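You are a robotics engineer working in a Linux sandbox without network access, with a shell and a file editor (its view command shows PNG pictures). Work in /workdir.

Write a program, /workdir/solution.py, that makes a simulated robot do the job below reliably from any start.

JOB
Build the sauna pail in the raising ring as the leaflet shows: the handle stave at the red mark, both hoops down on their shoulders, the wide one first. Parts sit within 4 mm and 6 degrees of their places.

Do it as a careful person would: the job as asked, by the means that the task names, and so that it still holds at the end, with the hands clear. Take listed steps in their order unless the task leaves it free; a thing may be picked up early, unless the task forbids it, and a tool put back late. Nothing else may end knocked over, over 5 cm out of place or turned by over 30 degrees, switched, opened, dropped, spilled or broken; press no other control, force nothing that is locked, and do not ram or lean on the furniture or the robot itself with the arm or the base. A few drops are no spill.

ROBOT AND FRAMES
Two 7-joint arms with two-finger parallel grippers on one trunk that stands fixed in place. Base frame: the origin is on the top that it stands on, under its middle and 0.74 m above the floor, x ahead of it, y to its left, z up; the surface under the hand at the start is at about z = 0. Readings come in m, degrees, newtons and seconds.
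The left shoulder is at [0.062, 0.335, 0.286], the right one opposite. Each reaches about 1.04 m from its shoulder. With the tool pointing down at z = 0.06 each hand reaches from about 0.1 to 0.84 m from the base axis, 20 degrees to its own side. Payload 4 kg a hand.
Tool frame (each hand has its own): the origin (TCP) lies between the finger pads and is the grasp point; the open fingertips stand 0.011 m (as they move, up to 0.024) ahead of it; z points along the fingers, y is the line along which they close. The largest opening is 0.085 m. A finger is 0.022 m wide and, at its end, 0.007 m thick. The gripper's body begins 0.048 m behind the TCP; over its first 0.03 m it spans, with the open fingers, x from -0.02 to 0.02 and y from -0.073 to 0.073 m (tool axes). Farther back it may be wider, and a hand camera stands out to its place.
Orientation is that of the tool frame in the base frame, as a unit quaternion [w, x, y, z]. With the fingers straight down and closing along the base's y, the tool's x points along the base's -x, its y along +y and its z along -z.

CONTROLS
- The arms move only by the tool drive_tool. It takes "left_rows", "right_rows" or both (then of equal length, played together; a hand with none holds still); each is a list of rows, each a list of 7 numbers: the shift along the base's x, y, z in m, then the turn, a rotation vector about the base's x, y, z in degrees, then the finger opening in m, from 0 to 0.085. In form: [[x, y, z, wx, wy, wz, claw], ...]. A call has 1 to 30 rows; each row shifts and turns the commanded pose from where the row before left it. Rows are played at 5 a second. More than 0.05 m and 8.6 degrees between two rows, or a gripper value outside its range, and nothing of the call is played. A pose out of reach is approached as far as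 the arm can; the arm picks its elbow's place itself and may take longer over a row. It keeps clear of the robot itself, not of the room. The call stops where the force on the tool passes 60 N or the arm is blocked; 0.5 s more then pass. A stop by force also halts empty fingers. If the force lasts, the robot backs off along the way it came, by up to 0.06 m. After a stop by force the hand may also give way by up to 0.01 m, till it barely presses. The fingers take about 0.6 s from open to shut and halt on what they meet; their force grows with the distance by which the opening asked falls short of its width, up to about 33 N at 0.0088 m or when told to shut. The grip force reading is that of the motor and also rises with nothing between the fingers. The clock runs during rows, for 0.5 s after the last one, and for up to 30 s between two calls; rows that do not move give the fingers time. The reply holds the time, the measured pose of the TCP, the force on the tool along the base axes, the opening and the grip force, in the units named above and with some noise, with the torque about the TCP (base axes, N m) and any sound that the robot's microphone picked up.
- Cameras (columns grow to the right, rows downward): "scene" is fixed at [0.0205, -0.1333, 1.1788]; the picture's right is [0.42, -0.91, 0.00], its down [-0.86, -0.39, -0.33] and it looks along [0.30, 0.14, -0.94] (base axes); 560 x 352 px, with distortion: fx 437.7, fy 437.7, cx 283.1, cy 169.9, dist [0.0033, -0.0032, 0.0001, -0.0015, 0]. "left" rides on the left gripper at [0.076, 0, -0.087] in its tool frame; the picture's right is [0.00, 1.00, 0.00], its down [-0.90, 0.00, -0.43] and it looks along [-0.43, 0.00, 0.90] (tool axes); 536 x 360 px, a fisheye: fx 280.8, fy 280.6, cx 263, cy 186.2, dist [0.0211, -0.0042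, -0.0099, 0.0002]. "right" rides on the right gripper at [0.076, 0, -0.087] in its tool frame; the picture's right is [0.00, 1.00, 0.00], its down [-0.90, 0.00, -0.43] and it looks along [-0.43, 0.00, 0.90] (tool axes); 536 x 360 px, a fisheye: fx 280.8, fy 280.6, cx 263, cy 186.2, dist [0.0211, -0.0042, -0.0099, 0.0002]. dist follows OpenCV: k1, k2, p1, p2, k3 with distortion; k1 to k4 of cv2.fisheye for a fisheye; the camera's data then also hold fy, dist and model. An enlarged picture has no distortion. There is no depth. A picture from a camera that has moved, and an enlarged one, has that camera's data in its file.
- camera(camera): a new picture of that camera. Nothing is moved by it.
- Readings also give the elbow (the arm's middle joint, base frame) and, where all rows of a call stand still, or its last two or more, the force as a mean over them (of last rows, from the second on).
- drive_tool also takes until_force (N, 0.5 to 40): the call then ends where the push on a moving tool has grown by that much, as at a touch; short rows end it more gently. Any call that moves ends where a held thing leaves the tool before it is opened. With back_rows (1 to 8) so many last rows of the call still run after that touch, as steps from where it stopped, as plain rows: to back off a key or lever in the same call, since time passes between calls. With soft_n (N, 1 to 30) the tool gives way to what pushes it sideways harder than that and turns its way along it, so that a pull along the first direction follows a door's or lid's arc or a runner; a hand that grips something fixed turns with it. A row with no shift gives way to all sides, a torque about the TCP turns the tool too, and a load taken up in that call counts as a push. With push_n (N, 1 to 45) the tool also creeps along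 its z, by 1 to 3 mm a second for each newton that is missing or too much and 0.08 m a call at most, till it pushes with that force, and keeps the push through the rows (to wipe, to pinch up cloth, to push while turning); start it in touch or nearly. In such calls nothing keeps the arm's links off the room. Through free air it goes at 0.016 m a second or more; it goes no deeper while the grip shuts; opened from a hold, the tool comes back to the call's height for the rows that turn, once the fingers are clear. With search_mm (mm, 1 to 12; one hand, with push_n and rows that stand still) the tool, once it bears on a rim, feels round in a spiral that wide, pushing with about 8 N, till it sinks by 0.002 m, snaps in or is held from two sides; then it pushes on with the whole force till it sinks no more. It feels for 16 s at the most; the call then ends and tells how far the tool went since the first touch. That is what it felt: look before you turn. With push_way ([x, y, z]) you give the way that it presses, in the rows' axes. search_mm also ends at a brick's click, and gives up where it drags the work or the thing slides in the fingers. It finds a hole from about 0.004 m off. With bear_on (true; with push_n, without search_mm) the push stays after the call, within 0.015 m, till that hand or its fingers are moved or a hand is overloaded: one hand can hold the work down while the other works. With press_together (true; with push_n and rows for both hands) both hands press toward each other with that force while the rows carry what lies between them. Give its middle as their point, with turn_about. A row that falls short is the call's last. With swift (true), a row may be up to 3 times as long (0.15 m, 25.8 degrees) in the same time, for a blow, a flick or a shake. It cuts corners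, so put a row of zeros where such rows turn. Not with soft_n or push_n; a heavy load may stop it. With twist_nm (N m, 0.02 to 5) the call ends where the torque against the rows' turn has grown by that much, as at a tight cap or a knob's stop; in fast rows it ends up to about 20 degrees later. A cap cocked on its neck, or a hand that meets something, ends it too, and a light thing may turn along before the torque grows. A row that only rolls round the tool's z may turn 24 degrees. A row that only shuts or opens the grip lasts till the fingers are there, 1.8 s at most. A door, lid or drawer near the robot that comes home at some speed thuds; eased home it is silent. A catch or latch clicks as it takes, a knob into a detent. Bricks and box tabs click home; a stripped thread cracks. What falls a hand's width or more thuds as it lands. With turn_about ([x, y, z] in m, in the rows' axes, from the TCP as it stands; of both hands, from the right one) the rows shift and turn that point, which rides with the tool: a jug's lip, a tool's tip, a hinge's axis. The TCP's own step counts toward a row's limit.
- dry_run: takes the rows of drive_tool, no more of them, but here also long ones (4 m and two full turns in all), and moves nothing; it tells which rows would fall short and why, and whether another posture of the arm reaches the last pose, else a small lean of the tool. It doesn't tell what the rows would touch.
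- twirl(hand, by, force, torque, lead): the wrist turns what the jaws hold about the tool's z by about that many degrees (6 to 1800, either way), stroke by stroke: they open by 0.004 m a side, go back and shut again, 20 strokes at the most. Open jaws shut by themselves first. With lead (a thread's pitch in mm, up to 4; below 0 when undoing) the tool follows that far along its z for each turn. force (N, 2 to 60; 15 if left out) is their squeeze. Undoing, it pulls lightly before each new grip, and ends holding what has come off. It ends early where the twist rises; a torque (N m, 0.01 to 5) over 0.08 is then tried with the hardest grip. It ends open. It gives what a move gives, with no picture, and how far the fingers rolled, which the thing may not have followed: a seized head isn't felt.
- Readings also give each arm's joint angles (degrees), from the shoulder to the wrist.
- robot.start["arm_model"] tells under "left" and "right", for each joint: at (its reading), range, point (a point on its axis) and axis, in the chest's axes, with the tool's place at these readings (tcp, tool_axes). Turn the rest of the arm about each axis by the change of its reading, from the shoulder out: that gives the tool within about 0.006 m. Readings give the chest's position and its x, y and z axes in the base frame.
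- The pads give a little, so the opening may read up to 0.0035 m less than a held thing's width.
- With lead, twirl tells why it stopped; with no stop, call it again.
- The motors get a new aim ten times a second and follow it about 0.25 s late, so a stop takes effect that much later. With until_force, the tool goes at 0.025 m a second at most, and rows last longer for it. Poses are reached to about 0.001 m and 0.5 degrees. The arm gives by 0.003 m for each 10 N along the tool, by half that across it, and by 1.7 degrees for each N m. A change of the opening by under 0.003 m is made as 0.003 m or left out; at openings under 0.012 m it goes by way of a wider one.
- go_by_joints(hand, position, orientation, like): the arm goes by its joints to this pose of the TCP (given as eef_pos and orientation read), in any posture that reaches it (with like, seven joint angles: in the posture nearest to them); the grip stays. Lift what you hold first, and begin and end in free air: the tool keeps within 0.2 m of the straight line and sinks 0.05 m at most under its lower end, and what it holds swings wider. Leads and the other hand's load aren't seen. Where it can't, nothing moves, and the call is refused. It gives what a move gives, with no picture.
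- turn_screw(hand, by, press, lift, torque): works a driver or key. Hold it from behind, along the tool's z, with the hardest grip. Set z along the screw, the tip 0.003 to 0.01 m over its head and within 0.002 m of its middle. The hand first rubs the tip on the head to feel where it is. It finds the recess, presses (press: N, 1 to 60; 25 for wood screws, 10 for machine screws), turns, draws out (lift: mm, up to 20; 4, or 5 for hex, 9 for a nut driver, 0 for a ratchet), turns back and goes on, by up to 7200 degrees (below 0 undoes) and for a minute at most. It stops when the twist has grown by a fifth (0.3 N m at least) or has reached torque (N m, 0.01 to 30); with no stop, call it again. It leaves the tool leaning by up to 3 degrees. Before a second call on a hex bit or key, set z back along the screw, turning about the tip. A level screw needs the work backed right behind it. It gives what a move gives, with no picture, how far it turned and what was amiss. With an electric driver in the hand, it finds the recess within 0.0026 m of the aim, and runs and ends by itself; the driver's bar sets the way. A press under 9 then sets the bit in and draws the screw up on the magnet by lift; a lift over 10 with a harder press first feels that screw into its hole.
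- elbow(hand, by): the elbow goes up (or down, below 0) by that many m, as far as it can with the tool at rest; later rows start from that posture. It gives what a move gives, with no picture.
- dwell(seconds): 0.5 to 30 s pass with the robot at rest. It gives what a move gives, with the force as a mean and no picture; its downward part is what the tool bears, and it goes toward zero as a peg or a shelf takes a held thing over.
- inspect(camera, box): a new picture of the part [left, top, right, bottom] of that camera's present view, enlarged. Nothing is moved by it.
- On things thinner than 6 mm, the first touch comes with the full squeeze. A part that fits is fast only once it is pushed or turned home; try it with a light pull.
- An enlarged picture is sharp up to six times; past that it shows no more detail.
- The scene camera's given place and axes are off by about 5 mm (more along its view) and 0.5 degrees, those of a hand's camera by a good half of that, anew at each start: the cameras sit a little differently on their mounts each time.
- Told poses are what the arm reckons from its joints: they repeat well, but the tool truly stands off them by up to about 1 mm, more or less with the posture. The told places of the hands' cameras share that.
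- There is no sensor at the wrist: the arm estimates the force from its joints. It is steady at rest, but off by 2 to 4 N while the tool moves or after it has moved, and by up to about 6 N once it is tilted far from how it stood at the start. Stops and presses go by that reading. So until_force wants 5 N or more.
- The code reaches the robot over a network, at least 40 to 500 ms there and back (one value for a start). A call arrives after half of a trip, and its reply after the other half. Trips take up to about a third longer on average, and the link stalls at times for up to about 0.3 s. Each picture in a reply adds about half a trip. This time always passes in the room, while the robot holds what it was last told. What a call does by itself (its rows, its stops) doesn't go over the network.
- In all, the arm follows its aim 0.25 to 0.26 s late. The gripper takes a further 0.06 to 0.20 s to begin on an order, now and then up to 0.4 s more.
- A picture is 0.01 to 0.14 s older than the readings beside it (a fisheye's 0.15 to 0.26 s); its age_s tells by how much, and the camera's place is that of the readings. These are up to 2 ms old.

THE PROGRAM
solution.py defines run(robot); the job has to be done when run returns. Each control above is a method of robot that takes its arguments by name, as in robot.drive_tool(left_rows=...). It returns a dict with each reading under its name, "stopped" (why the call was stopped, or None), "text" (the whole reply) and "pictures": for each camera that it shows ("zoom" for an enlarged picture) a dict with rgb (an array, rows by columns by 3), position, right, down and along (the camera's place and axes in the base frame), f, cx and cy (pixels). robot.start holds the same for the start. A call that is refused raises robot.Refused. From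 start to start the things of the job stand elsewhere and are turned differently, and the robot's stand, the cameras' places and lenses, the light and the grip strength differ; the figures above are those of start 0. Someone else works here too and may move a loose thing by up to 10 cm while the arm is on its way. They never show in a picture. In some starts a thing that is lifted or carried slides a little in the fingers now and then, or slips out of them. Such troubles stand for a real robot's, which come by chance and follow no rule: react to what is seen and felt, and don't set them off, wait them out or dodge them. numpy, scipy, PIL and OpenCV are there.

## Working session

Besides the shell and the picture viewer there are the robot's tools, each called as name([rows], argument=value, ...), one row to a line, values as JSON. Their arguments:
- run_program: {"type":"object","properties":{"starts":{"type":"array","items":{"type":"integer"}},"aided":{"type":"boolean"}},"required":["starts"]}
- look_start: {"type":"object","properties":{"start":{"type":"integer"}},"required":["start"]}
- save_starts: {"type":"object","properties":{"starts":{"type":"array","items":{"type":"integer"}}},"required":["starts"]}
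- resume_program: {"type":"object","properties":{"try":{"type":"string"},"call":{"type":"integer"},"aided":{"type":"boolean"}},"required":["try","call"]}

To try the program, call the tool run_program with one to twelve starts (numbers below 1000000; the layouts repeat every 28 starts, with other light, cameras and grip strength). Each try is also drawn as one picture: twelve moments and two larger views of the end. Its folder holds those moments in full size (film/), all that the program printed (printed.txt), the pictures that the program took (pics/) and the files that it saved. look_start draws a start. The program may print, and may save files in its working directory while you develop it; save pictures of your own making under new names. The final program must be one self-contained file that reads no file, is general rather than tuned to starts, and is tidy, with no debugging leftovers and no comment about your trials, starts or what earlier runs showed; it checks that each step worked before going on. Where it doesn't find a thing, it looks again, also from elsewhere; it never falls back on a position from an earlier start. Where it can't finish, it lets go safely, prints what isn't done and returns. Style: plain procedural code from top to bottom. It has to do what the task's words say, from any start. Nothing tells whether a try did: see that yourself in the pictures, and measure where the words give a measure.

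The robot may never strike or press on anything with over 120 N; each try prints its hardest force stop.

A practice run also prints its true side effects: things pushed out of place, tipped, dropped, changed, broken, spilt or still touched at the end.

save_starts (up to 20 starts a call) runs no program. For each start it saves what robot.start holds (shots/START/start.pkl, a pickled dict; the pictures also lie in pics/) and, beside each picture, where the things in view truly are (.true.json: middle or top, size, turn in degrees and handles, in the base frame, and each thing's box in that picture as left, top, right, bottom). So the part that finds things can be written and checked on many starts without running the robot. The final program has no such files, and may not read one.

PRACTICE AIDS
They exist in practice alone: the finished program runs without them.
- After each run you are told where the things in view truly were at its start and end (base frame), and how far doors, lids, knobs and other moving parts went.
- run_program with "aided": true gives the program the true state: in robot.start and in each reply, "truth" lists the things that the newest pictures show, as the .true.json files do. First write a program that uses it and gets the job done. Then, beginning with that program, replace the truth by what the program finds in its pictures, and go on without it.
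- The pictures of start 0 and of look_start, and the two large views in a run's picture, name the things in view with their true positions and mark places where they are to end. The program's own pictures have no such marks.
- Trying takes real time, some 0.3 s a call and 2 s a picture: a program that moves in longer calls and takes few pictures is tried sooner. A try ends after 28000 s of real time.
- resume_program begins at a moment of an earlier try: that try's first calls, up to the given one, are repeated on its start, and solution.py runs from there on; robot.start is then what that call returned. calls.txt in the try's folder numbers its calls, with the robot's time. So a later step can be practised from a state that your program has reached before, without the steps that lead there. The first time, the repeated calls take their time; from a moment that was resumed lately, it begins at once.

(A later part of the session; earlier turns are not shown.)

run_program(starts=[85,86,87,88,89,90,91,92,93,94,96,97], aided=true)

```text
start 85: the program ran to its end; ended at 1705 s after 560 calls; force stops 0; side effects: none; picture: runs/014_start85/film.png
truly, at the start (base frame, m): handle stave middle [0.318, 0.658, 0.005], turned 15.0 degrees; pail stave middle [0.235, 0.546, 0.066], turned 90.0 degrees; pail stave middle [0.235, 0.5, 0.066], turned 90.0 degrees; pail stave middle [0.235, 0.454, 0.066], turned 90.0 degrees; pail stave middle [0.192, 0.406, 0.028], turned 177.0 degrees; pail stave middle [0.375, 0.218, 0.006], turned 96.0 degrees; pail stave middle [0.245, 0.054, 0.007], turned -23.0 degrees; pail stave middle [0.323, 0.036, 0.007], turned 175.0 degrees; pail stave middle [0.324, -0.046, 0.007], turned -163.0 degrees; pail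 stave middle [0.235, -0.143, 0.066], turned -90.0 degrees; pail stave middle [0.235, -0.189, 0.066], turned -90.0 degrees; wide hoop middle [0.388, 0.508, 0.011], turned 93.0 degrees; narrow hoop middle [0.441, -0.144, 0.007], turned 162.0 degrees; leaflet middle [0.525, 0.194, 0.133], turned -86.0 degrees
truly, at the end (base frame, m): handle stave middle [0.286, 0.19, 0.106], turned 1.0 degrees; pail stave middle [0.176, 0.24, 0.07], turned 130.0 degrees; pail stave middle [0.155, 0.171, 0.07], turned -164.0 degrees; pail stave middle [0.176, 0.139, 0.07], turned -131.0 degrees; pail stave middle [0.248, 0.129, 0.07], turned -65.0 degrees; pail stave middle [0.247, 0.252, 0.07], turned 66.0 degrees; pail stave middle [0.276, 0.227, 0.07], turned 33.0 degrees; pail stave middle [0.21, 0.123, 0.07], turned -98.0 degrees; pail stave middle [0.277, 0.154, 0.07], turned -32.0 degrees; pail stave middle [0.209, 0.257, 0.07], turned 98.0 degrees; pail stave middle [0.156, 0.208, 0.07], turned 163.0 degrees; wide hoop middle [0.219, 0.19, 0.053], turned -126.0 degrees; narrow hoop middle [0.22, 0.19, 0.103], turned -112.0 degrees
The pail is built.
seated 11 hoops 2 setbacks 0 clock 1705.2 calls 560

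start 86: the program ran to its end; ended at 1670 s after 591 calls; force stops 0; side effects: none; picture: runs/014_start86/film.png
truly, at the start (base frame, m): handle stave middle [0.37, 0.655, 0.005], turned 60.0 degrees; pail stave middle [0.379, 0.552, 0.027], turned 0.0 degrees; pail stave middle [0.335, 0.45, 0.066], turned 90.0 degrees; pail stave middle [0.25, 0.412, 0.007], turned 17.0 degrees; pail stave middle [0.272, 0.325, 0.007], turned 123.0 degrees; pail stave middle [0.335, 0.312, 0.066], turned 90.0 degrees; pail stave middle [0.266, -0.004, 0.007], turned 142.0 degrees; pail stave middle [0.171, 0.008, 0.006], turned -110.0 degrees; pail stave middle [0.263, -0.065, 0.013], turned -90.0 degrees; pail stave middle [0.241, -0.266, 0.007], turned 72.0 degrees; pail stave middle [0.141, -0.198, 0.007], turned 0.0 degrees; wide hoop middle [0.525, 0.475, 0.011], turned 101.0 degrees; narrow hoop middle [0.515, -0.229, 0.007], turned -165.0 degrees; leaflet middle [0.602, 0.128, 0.133], turned -88.0 degrees
truly, at the end (base frame, m): handle stave middle [0.386, 0.139, 0.106], turned 0.0 degrees; pail stave middle [0.256, 0.159, 0.07], turned 164.0 degrees; pail stave middle [0.348, 0.201, 0.07], turned 66.0 degrees; pail stave middle [0.376, 0.103, 0.07], turned -33.0 degrees; pail stave middle [0.31, 0.207, 0.07], turned 98.0 degrees; pail stave middle [0.376, 0.176, 0.07], turned 33.0 degrees; pail stave middle [0.31, 0.074, 0.07], turned -98.0 degrees; pail stave middle [0.276, 0.191, 0.07], turned 131.0 degrees; pail stave middle [0.276, 0.09, 0.07], turned -131.0 degrees; pail stave middle [0.347, 0.079, 0.07], turned -66.0 degrees; pail stave middle [0.255, 0.122, 0.07], turned -163.0 degrees; wide hoop middle [0.32, 0.141, 0.053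], turned 176.0 degrees; narrow hoop middle [0.32, 0.14, 0.103], turned -129.0 degrees
The pail is built.
seated 11 hoops 2 setbacks 0 clock 1670.2 calls 591

start 87: the program ran to its end; ended at 1526 s after 509 calls; force stops 0; side effects: none; picture: runs/014_start87/film.png
truly, at the start (base frame, m): handle stave middle [0.471, 0.385, 0.007], turned 171.0 degrees; pail stave middle [0.412, 0.258, 0.006], turned 89.0 degrees; pail stave middle [0.266, 0.229, 0.007], turned -34.0 degrees; pail stave middle [0.335, 0.204, 0.066], turned 90.0 degrees; pail stave middle [0.451, 0.132, 0.007], turned -75.0 degrees; pail stave middle [0.318, 0.072, 0.007], turned 132.0 degrees; pail stave middle [0.232, -0.235, 0.007], turned -177.0 degrees; pail stave middle [0.335, -0.301, 0.066], turned -90.0 degrees; pail stave middle [0.335, -0.347, 0.066], turned -90.0 degrees; pail stave middle [0.335, -0.393, 0.066], turned -90.0 degrees; pail stave middle [0.151, -0.343, 0.007], turned 42.0 degrees; wide hoop middle [0.549, 0.255, 0.011], turned -174.0 degrees; narrow hoop middle [0.498, -0.383, 0.007], turned 166.0 degrees; leaflet middle [0.649, -0.06, 0.133], turned -90.0 degrees
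truly, at the end (base frame, m): handle stave middle [0.386, -0.06, 0.106], turned 0.0 degrees; pail stave middle [0.277, -0.111, 0.07], turned -131.0 degrees; pail stave middle [0.348, -0.121, 0.07], turned -65.0 degrees; pail stave middle [0.348, 0.001, 0.07], turned 66.0 degrees; pail stave middle [0.311, -0.126, 0.07], turned -98.0 degrees; pail stave middle [0.377, -0.024, 0.07], turned 32.0 degrees; pail stave middle [0.255, -0.079, 0.07], turned -164.0 degrees; pail stave middle [0.255, -0.041, 0.07], turned 164.0 degrees; pail stave middle [0.311, 0.006, 0.07], turned 98.0 degrees; pail stave middle [0.277, -0.009, 0.07], turned 131.0 degrees; pail stave middle [0.376, -0.096, 0.07], turned -32.0 degrees; wide hoop middle [0.32, -0.061, 0.053], turned 111.0 degrees; narrow hoop middle [0.319, -0.06, 0.103], turned -122.0 degrees
The pail is built.
seated 11 hoops 2 setbacks 0 clock 1526.3 calls 509

start 88: the program ran to its end; ended at 1778 s after 552 calls; force stops 0; side effects: none; picture: runs/014_start88/film.png
truly, at the start (base frame, m): handle stave middle [0.317, 0.587, 0.005], turned 40.0 degrees; pail stave middle [0.272, 0.482, 0.007], turned 58.0 degrees; pail stave middle [0.352, 0.425, 0.042], turned 0.0 degrees; pail stave middle [0.252, 0.378, 0.007], turned 78.0 degrees; pail stave middle [0.335, 0.358, 0.066], turned 90.0 degrees; pail stave middle [0.301, 0.281, 0.017], turned -103.0 degrees; pail stave middle [0.225, -0.02, 0.007], turned 179.0 degrees; pail stave middle [0.335, -0.101, 0.066], turned -90.0 degrees; pail stave middle [0.335, -0.147, 0.066], turned -90.0 degrees; pail stave middle [0.128, -0.179, 0.007], turned 77.0 degrees; pail stave middle [0.342, -0.313, 0.007], turned -81.0 degrees; wide hoop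 middle [0.481, 0.44, 0.011], turned -90.0 degrees; narrow hoop middle [0.53, -0.24, 0.007], turned -115.0 degrees; leaflet middle [0.602, 0.126, 0.133], turned -82.0 degrees
truly, at the end (base frame, m): handle stave middle [0.386, 0.141, 0.106], turned 0.0 degrees; pail stave middle [0.275, 0.09, 0.07], turned -131.0 degrees; pail stave middle [0.255, 0.122, 0.07], turned -163.0 degrees; pail stave middle [0.376, 0.103, 0.07], turned -33.0 degrees; pail stave middle [0.31, 0.207, 0.07], turned 97.0 degrees; pail stave middle [0.376, 0.177, 0.07], turned 33.0 degrees; pail stave middle [0.255, 0.16, 0.07], turned 163.0 degrees; pail stave middle [0.276, 0.191, 0.07], turned 130.0 degrees; pail stave middle [0.348, 0.201, 0.07], turned 65.0 degrees; pail stave middle [0.309, 0.073, 0.07], turned -99.0 degrees; pail stave middle [0.347, 0.078, 0.07], turned -66.0 degrees; wide hoop middle [0.32, 0.14, 0.053], turned -83.0 degrees; narrow hoop middle [0.319, 0.14, 0.103], turned -80.0 degrees
Setback: a part is no longer where it was measured
The pail is built.
seated 11 hoops 2 setbacks 0 clock 1778.3 calls 552

start 89: the program ran to its end; ended at 2404 s after 698 calls; force stops 0; side effects: none; picture: runs/014_start89/film.png
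truly, at the start (base frame, m): handle stave middle [0.299, 0.393, 0.005], turned -156.0 degrees; pail stave middle [0.085, 0.176, 0.006], turned 4.0 degrees; pail stave middle [0.356, 0.144, 0.006], turned -79.0 degrees; pail stave middle [0.223, 0.168, 0.023], turned -179.0 degrees; pail stave middle [0.191, 0.081, 0.007], turned 66.0 degrees; pail stave middle [0.246, -0.006, 0.034], turned 98.0 degrees; pail stave middle [0.408, -0.233, 0.007], turned 107.0 degrees; pail stave middle [0.263, -0.296, 0.032], turned -147.0 degrees; pail stave middle [0.285, -0.397, 0.066], turned -90.0 degrees; pail stave middle [0.228, -0.434, 0.007], turned -136.0 degrees; pail stave middle [0.378, -0.555, 0.007], turned 49.0 degrees; wide hoop middle [0.451, 0.22, 0.011], turned -113.0 degrees; narrow hoop middle [0.438, -0.418, 0.007], turned -96.0 degrees; leaflet middle [0.599, -0.11, 0.133], turned -90.0 degrees
truly, at the end (base frame, m): handle stave middle [0.336, -0.11, 0.106], turned -1.0 degrees; pail stave middle [0.206, -0.092, 0.07], turned 164.0 degrees; pail stave middle [0.226, -0.161, 0.07], turned -131.0 degrees; pail stave middle [0.206, -0.129, 0.07], turned -164.0 degrees; pail stave middle [0.26, -0.176, 0.07], turned -98.0 degrees; pail stave middle [0.327, -0.074, 0.07], turned 33.0 degrees; pail stave middle [0.261, -0.044, 0.07], turned 99.0 degrees; pail stave middle [0.227, -0.06, 0.07], turned 131.0 degrees; pail stave middle [0.298, -0.049, 0.07], turned 66.0 degrees; pail stave middle [0.326, -0.146, 0.07], turned -33.0 degrees; pail stave middle [0.298, -0.171, 0.07], turned -65.0 degrees; wide hoop middle [0.271, -0.111, 0.053], turned 152.0 degrees; narrow hoop middle [0.27, -0.109, 0.103], turned -67.0 degrees
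Setback: a stave can be neither taken nor slid out
Setback: a stave can be neither taken nor slid out
Setback: a stave can be neither taken nor slid out
Setback: a stave can be neither taken nor slid out
The pail is built.
seated 11 hoops 2 setbacks 0 clock 2403.7 calls 698

start 90: the program ran to its end; ended at 1696 s after 558 calls; force stops 0; side effects: none; picture: runs/014_start90/film.png
truly, at the start (base frame, m): handle stave middle [0.428, 0.215, 0.005], turned 54.0 degrees; pail stave middle [0.123, 0.176, 0.007], turned -149.0 degrees; pail stave middle [0.335, 0.15, 0.066], turned 90.0 degrees; pail stave middle [0.335, 0.104, 0.066], turned 90.0 degrees; pail stave middle [0.294, 0.03, 0.029], turned -2.0 degrees; pail stave middle [0.469, 0.046, 0.007], turned 65.0 degrees; pail stave middle [0.335, -0.313, 0.007], turned 144.0 degrees; pail stave middle [0.255, -0.347, 0.015], turned -141.0 degrees; pail stave middle [0.335, -0.447, 0.066], turned -90.0 degrees; pail stave middle [0.256, -0.524, 0.007], turned 34.0 degrees; pail stave middle [0.177, -0.566, 0.006], turned -38.0 degrees; wide hoop middle [0.535, 0.154, 0.011], turned -94.0 degrees; narrow hoop middle [0.517, -0.492, 0.007], turned -6.0 degrees; leaflet middle [0.639, -0.165, 0.133], turned -89.0 degrees
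truly, at the end (base frame, m): handle stave middle [0.386, -0.16, 0.106], turned -1.0 degrees; pail stave middle [0.309, -0.226, 0.07], turned -98.0 degrees; pail stave middle [0.311, -0.095, 0.07], turned 98.0 degrees; pail stave middle [0.349, -0.099, 0.07], turned 65.0 degrees; pail stave middle [0.276, -0.109, 0.07], turned 130.0 degrees; pail stave middle [0.275, -0.209, 0.07], turned -131.0 degrees; pail stave middle [0.255, -0.178, 0.07], turned -165.0 degrees; pail stave middle [0.256, -0.14, 0.07], turned 163.0 degrees; pail stave middle [0.376, -0.124, 0.07], turned 32.0 degrees; pail stave middle [0.376, -0.197, 0.07], turned -33.0 degrees; pail stave middle [0.347, -0.221, 0.07], turned -65.0 degrees; wide hoop middle [0.32, -0.159, 0.053], turned -98.0 degrees; narrow hoop middle [0.319, -0.159, 0.103], turned -42.0 degrees
Setback: the right hand did not lift its part
The pail is built.
seated 11 hoops 2 setbacks 0 clock 1696.2 calls 558

start 91: the program ran to its end; ended at 1618 s after 537 calls; force stops 0; side effects: none; picture: runs/014_start91/film.png
truly, at the start (base frame, m): handle stave middle [0.322, 0.412, 0.005], turned 120.0 degrees; pail stave middle [0.311, 0.354, 0.032], turned 179.0 degrees; pail stave middle [0.262, 0.273, 0.007], turned 111.0 degrees; pail stave middle [0.335, 0.204, 0.066], turned 90.0 degrees; pail stave middle [0.272, 0.164, 0.007], turned -143.0 degrees; pail stave middle [0.469, 0.01, 0.007], turned -136.0 degrees; pail stave middle [0.421, -0.218, 0.007], turned -140.0 degrees; pail stave middle [0.335, -0.301, 0.066], turned -90.0 degrees; pail stave middle [0.335, -0.347, 0.066], turned -90.0 degrees; pail stave middle [0.264, -0.383, 0.007], turned -62.0 degrees; pail stave middle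 [0.239, -0.516, 0.007], turned 148.0 degrees; wide hoop middle [0.549, 0.313, 0.011], turned 127.0 degrees; narrow hoop middle [0.517, -0.393, 0.007], turned -75.0 degrees; leaflet middle [0.642, -0.057, 0.133], turned -91.0 degrees
truly, at the end (base frame, m): handle stave middle [0.386, -0.06, 0.106], turned 0.0 degrees; pail stave middle [0.276, -0.11, 0.07], turned -131.0 degrees; pail stave middle [0.311, -0.126, 0.07], turned -98.0 degrees; pail stave middle [0.349, 0.001, 0.07], turned 65.0 degrees; pail stave middle [0.256, -0.078, 0.07], turned -163.0 degrees; pail stave middle [0.377, -0.024, 0.07], turned 33.0 degrees; pail stave middle [0.256, -0.04, 0.07], turned 164.0 degrees; pail stave middle [0.276, -0.009, 0.07], turned 131.0 degrees; pail stave middle [0.312, 0.006, 0.07], turned 98.0 degrees; pail stave middle [0.349, -0.121, 0.07], turned -65.0 degrees; pail stave middle [0.377, -0.096, 0.07], turned -33.0 degrees; wide hoop middle [0.32, -0.059, 0.053], turned 123.0 degrees; narrow hoop middle [0.32, -0.06, 0.103], turned -29.0 degrees
The pail is built.
seated 11 hoops 2 setbacks 0 clock 1617.9 calls 537

start 92: the program ran to its end; ended at 2216 s after 670 calls; force stops 0; side effects: none; picture: runs/014_start92/film.png
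truly, at the start (base frame, m): handle stave middle [0.214, 0.379, 0.005], turned 75.0 degrees; pail stave middle [0.285, 0.346, 0.066], turned 90.0 degrees; pail stave middle [0.285, 0.3, 0.066], turned 90.0 degrees; pail stave middle [0.191, 0.245, 0.007], turned 88.0 degrees; pail stave middle [0.285, 0.208, 0.066], turned 90.0 degrees; pail stave middle [0.202, 0.185, 0.007], turned -165.0 degrees; pail stave middle [0.192, -0.147, 0.006], turned -52.0 degrees; pail stave middle [0.191, -0.262, 0.007], turned 157.0 degrees; pail stave middle [0.203, -0.269, 0.017], turned -67.0 degrees; pail stave middle [0.187, -0.382, 0.007], turned -14.0 degrees; pail stave middle [0.428, -0.464, 0.007], turned 172.0 degrees; wide hoop middle [0.448, 0.329, 0.011], turned -89.0 degrees; narrow hoop middle [0.404, -0.259, 0.007], turned -96.0 degrees; leaflet middle [0.599, -0.01, 0.133], turned -90.0 degrees
truly, at the end (base frame, m): handle stave middle [0.336, -0.01, 0.106], turned 0.0 degrees; pail stave middle [0.327, 0.026, 0.07], turned 33.0 degrees; pail stave middle [0.205, -0.028, 0.07], turned -164.0 degrees; pail stave middle [0.225, -0.06, 0.07], turned -131.0 degrees; pail stave middle [0.26, 0.056, 0.07], turned 98.0 degrees; pail stave middle [0.326, -0.047, 0.07], turned -33.0 degrees; pail stave middle [0.298, 0.051, 0.07], turned 66.0 degrees; pail stave middle [0.205, 0.01, 0.07], turned 163.0 degrees; pail stave middle [0.226, 0.041, 0.07], turned 130.0 degrees; pail stave middle [0.26, -0.076, 0.07], turned -98.0 degrees; pail stave middle [0.298, -0.071, 0.07], turned -65.0 degrees; wide hoop middle [0.27, -0.009, 0.053], turned -101.0 degrees; narrow hoop middle [0.27, -0.011, 0.103], turned -135.0 degrees
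Setback: a part is no longer where it was measured
The pail is built.
seated 11 hoops 2 setbacks 0 clock 2216.1 calls 670

start 93: the program ran to its end; ended at 1658 s after 506 calls; force stops 0; side effects: none; picture: runs/014_start93/film.png
truly, at the start (base frame, m): handle stave middle [0.214, 0.315, 0.005], turned 112.0 degrees; pail stave middle [0.335, 0.296, 0.066], turned 90.0 degrees; pail stave middle [0.411, 0.327, 0.006], turned -107.0 degrees; pail stave middle [0.335, 0.204, 0.066], turned 90.0 degrees; pail stave middle [0.389, 0.182, 0.058], turned 143.0 degrees; pail stave middle [0.312, 0.069, 0.006], turned -3.0 degrees; pail stave middle [0.158, -0.133, 0.007], turned -93.0 degrees; pail stave middle [0.255, -0.281, 0.007], turned 62.0 degrees; pail stave middle [0.335, -0.347, 0.066], turned -90.0 degrees; pail stave middle [0.239, -0.367, 0.007], turned 17.0 degrees; pail stave middle [0.223, -0.506, 0.007], turned -132.0 degrees; wide hoop middle [0.536, 0.3, 0.011], turned 17.0 degrees; narrow hoop middle [0.496, -0.355, 0.007], turned -92.0 degrees; leaflet middle [0.566, -0.044, 0.133], turned -87.0 degrees
truly, at the end (base frame, m): handle stave middle [0.386, -0.06, 0.106], turned 0.0 degrees; pail stave middle [0.276, -0.009, 0.07], turned 131.0 degrees; pail stave middle [0.31, -0.127, 0.07], turned -98.0 degrees; pail stave middle [0.311, 0.007, 0.07], turned 98.0 degrees; pail stave middle [0.255, -0.041, 0.07], turned 163.0 degrees; pail stave middle [0.376, -0.024, 0.07], turned 33.0 degrees; pail stave middle [0.255, -0.078, 0.07], turned -164.0 degrees; pail stave middle [0.348, -0.121, 0.07], turned -65.0 degrees; pail stave middle [0.348, 0.001, 0.07], turned 65.0 degrees; pail stave middle [0.276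, -0.111, 0.07], turned -131.0 degrees; pail stave middle [0.376, -0.097, 0.07], turned -33.0 degrees; wide hoop middle [0.32, -0.06, 0.053], turned 12.0 degrees; narrow hoop middle [0.32, -0.061, 0.103], turned 19.0 degrees
The pail is built.
seated 11 hoops 2 setbacks 0 clock 1658.0 calls 506

start 94: the program ran to its end; ended at 1605 s after 531 calls; force stops 0; side effects: none; picture: runs/014_start94/film.png
truly, at the start (base frame, m): handle stave middle [0.177, 0.381, 0.005], turned 40.0 degrees; pail stave middle [0.335, 0.396, 0.066], turned 90.0 degrees; pail stave middle [0.335, 0.35, 0.066], turned 90.0 degrees; pail stave middle [0.254, 0.254, 0.02], turned 172.0 degrees; pail stave middle [0.287, 0.184, 0.023], turned 130.0 degrees; pail stave middle [0.205, 0.189, 0.006], turned -60.0 degrees; pail stave middle [0.455, -0.114, 0.007], turned 93.0 degrees; pail stave middle [0.266, -0.226, 0.007], turned 83.0 degrees; pail stave middle [0.335, -0.247, 0.066], turned -90.0 degrees; pail stave middle [0.335, -0.293, 0.066], turned -90.0 degrees; pail stave middle [0.224, -0.334, 0.007], turned -126.0 degrees; wide hoop middle [0.51, 0.363, 0.011], turned -105.0 degrees; narrow hoop middle [0.495, -0.343, 0.007], turned -34.0 degrees; leaflet middle [0.638, 0.032, 0.133], turned -88.0 degrees
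truly, at the end (base frame, m): handle stave middle [0.387, 0.04, 0.106], turned 0.0 degrees; pail stave middle [0.377, 0.076, 0.07], turned 33.0 degrees; pail stave middle [0.255, 0.022, 0.07], turned -164.0 degrees; pail stave middle [0.311, 0.107, 0.07], turned 98.0 degrees; pail stave middle [0.276, 0.091, 0.07], turned 131.0 degrees; pail stave middle [0.276, -0.01, 0.07], turned -131.0 degrees; pail stave middle [0.348, -0.021, 0.07], turned -66.0 degrees; pail stave middle [0.376, 0.004, 0.07], turned -33.0 degrees; pail stave middle [0.348, 0.101, 0.07], turned 66.0 degrees; pail stave middle [0.255, 0.06, 0.07], turned 163.0 degrees; pail stave middle [0.31, -0.026, 0.07], turned -98.0 degrees; wide hoop middle [0.32, 0.041, 0.053], turned 179.0 degrees; narrow hoop middle [0.32, 0.04, 0.103], turned 73.0 degrees
Setback: the right hand did not lift its part
The pail is built.
seated 11 hoops 2 setbacks 0 clock 1605.3 calls 531

start 96: the program ran to its end; ended at 1828 s after 615 calls; force stops 0; side effects: none; picture: runs/014_start96/film.png
truly, at the start (base frame, m): handle stave middle [0.387, 0.638, 0.005], turned -165.0 degrees; pail stave middle [0.361, 0.568, 0.03], turned 88.0 degrees; pail stave middle [0.165, 0.432, 0.006], turned -90.0 degrees; pail stave middle [0.208, 0.286, 0.006], turned 176.0 degrees; pail stave middle [0.335, 0.358, 0.066], turned 90.0 degrees; pail stave middle [0.471, 0.282, 0.007], turned 26.0 degrees; pail stave middle [0.27, -0.007, 0.007], turned -13.0 degrees; pail stave middle [0.282, -0.135, 0.025], turned 175.0 degrees; pail stave middle [0.117, -0.124, 0.007], turned -91.0 degrees; pail stave middle [0.335, -0.193, 0.066], turned -90.0 degrees; pail stave middle [0.2, -0.298, 0.006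], turned 38.0 degrees; wide hoop middle [0.526, 0.462, 0.011], turned -79.0 degrees; narrow hoop middle [0.517, -0.185, 0.007], turned -86.0 degrees; leaflet middle [0.649, 0.14, 0.133], turned -90.0 degrees
truly, at the end (base frame, m): handle stave middle [0.385, 0.14, 0.106], turned 0.0 degrees; pail stave middle [0.347, 0.079, 0.07], turned -66.0 degrees; pail stave middle [0.276, 0.09, 0.07], turned -131.0 degrees; pail stave middle [0.276, 0.192, 0.07], turned 131.0 degrees; pail stave middle [0.311, 0.206, 0.07], turned 98.0 degrees; pail stave middle [0.376, 0.104, 0.07], turned -33.0 degrees; pail stave middle [0.376, 0.177, 0.07], turned 33.0 degrees; pail stave middle [0.256, 0.16, 0.07], turned 163.0 degrees; pail stave middle [0.31, 0.074, 0.07], turned -98.0 degrees; pail stave middle [0.348, 0.201, 0.07], turned 66.0 degrees; pail stave middle [0.255, 0.122, 0.07], turned -164.0 degrees; wide hoop middle [0.32, 0.14, 0.053], turned 0.0 degrees; narrow hoop middle [0.319, 0.14, 0.103], turned -15.0 degrees
Setback: a stave is not where it was seen
The pail is built.
seated 11 hoops 2 setbacks 0 clock 1828.1 calls 615

start 97: the program ran to its end; ended at 4501 s after 1767 calls; force stops 0; side effects: hoop narrow is still touched; picture: runs/014_start97/film.png
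truly, at the start (base frame, m): handle stave middle [0.239, 0.559, 0.033], turned 176.0 degrees; pail stave middle [0.028, 0.483, 0.007], turned 45.0 degrees; pail stave middle [0.235, 0.5, 0.066], turned 90.0 degrees; pail stave middle [0.235, 0.454, 0.066], turned 90.0 degrees; pail stave middle [0.141, 0.44, 0.007], turned 178.0 degrees; pail stave middle [0.208, 0.317, 0.006], turned -173.0 degrees; pail stave middle [0.308, 0.016, 0.007], turned -86.0 degrees; pail stave middle [0.095, -0.057, 0.007], turned 140.0 degrees; pail stave middle [0.235, -0.097, 0.066], turned -90.0 degrees; pail stave middle [0.168, -0.163, 0.007], turned -125.0 degrees; pail stave middle [0.359, -0.207, 0.006], turned -176.0 degrees; wide hoop middle [0.374, 0.537, 0.011], turned -82.0 degrees; narrow hoop middle [0.38, -0.11, 0.007], turned -90.0 degrees; leaflet middle [0.549, 0.19, 0.133], turned -90.0 degrees
truly, at the end (base frame, m): handle stave middle [0.289, 0.19, 0.106], turned 0.0 degrees; pail stave middle [0.155, 0.21, 0.07], turned 164.0 degrees; pail stave middle [0.248, 0.25, 0.07], turned 65.0 degrees; pail stave middle [0.211, 0.257, 0.07], turned 98.0 degrees; pail stave middle [0.21, 0.124, 0.07], turned -99.0 degrees; pail stave middle [0.248, 0.129, 0.07], turned -65.0 degrees; pail stave middle [0.176, 0.241, 0.07], turned 131.0 degrees; pail stave middle [0.176, 0.14, 0.07], turned -131.0 degrees; pail stave middle [0.277, 0.226, 0.07], turned 33.0 degrees; pail stave middle [0.277, 0.154, 0.07], turned -32.0 degrees; pail stave middle [0.155, 0.171, 0.07], turned -163.0 degrees; wide hoop middle [0.22, 0.191, 0.053], turned -162.0 degrees; narrow hoop middle [0.38, -0.109, 0.186], turned -91.0 degrees; leaflet middle [0.549, 0.19, 0.133], turned -90.0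 degrees
and): the force on the tool changed by as much as was asked; the commanded pose now lies on the row's line, as far along as the tool got
Setback: the left hand met something on its way: stopped in row 6 (left hand): the force on the tool changed by as much as was asked; the commanded pose now lies on the row's line, as far along as the tool got
Setback: the left hand met something on its way: stopped in row 6 (left hand): the force on the tool changed by as much as was asked; the commanded pose now lies on the row's line, as far along as the tool got
Setback: the left hand met something on its way: stopped in row 6 (left hand): the force on the tool changed by as much as was asked; the commanded pose now lies on the row's line, as far along as the tool got
Setback: the left hand met something on its way: stopped in row 6 (left hand): the force on the tool changed by as much as was asked; the commanded pose now lies on the row's line, as far along as the tool got
Setback: the left hand met something on its way: stopped in row 6 (left hand): the force on the tool changed by as much as was asked; the commanded pose now lies on the row's line, as far along as the tool got
Setback: the left hand met something on its way: stopped in row 6 (left hand): the force on the tool changed by as much as was asked; the commanded pose now lies on the row's line, as far along as the tool got
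Setback: the left hand met something on its way: stopped in row 6 (left hand): the force on the tool changed by as much as was asked; the commanded pose now lies on the row's line, as far along as the tool got
Setback: the left hand met something on its way: stopped in row 7 (left hand): the force on the tool changed by as much as was asked; the commanded pose now lies on the row's line, as far along as the tool got
Setback: the left hand met something on its way: stopped in row 6 (left hand): the force on the tool changed by as much as was asked; the commanded pose now lies on the row's line, as far along as the tool got
Setback: the left hand met something on its way: stopped in row 6 (left hand): the force on the tool changed by as much as was asked; the commanded pose now lies on the row's line, as far along as the tool got
Setback: the left hand met something on its way: stopped in row 6 (left hand): the force on the tool changed by as much as was asked; the commanded pose now lies on the row's line, as far along as the tool got
seated 11 hoops 1 setbacks 0 clock 4500.9 calls 1767
```

```bash
cd /workdir; ls; wc -l src/*; cat tools/ev.sh; cat tools/f.sh; cat tools/mk.sh; ls runs | tail -20
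```

```text
data
devlib.py
pics
runs
shots
solution.py
src
start0
tmp
tools
   127 src/00_head.py
    94 src/10_arms.py
   157 src/20_collide.py
   174 src/30_move.py
   168 src/40_pictures.py
   107 src/50_ring.py
   166 src/60_shapes.py
   323 src/65_spot.py
   250 src/70_take.py
   302 src/75_seat.py
   164 src/80_hoops.py
    95 src/90_run.py
  2127 total
#!/bin/bash
# ev.sh run from to : high level events
awk -v a=${2:-0} -v b=${3:-99999} '/^\[/{n=substr($0,2,4)+0} n>=a&&n<=b' /workdir/runs/$1/log.txt | grep -E "^\[" | grep -E "take <|SETBACK|put_down|drag|plan_handover|left the tool|SOUND|\] seat |press_hoop|study ->" | grep -v "SETBACK.*left the tool" | sed -E 's/\[pic,pic\]//; s/stopped.*left the tool.*/LEFT TOOL/; s/ +/ /g' | cut -c1-${4:-130}
f () 
{ 
    awk -v a=$2 -v b=$3 '/^\[/{n=substr($0,2,4)+0} n>=a&&n<=b' runs/$1/log.txt | grep -v "snap ->" | cut -c1-${4:-165}
}
#!/bin/bash
# mk.sh [dev [resume-checkpoint]] : builds solution.py
cd /workdir
python3 - "$@" <<'PY'
import glob,sys
src="\n\n\n".join(open(f).read().strip("\n") for f in sorted(glob.glob('src/*.py')))+"\n"
if len(sys.argv)>1:
    dev=open('tools/dev.py').read()
    line=[l for l in dev.split("\n") if l.startswith('exec(open("/workdir/tools/traces.py")')][0]
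    dev=dev.replace(line,open('tools/traces.py').read())
    if len(sys.argv)>2: dev=dev.replace("RESUME = None","RESUME = %r"%("/workdir/"+sys.argv[2]))
    src+=dev
open('solution.py','w').write(src); compile(src,'s','exec'); print(len(src.split("\n")),"lines")
PY
011_start37
011_start39
011_start41
011_start56
011_start60
011_start66
012_start41
013_start60
014_start85
014_start86
014_start87
014_start88
014_start89
014_start90
014_start91
014_start92
014_start93
014_start94
014_start96
014_start97
```

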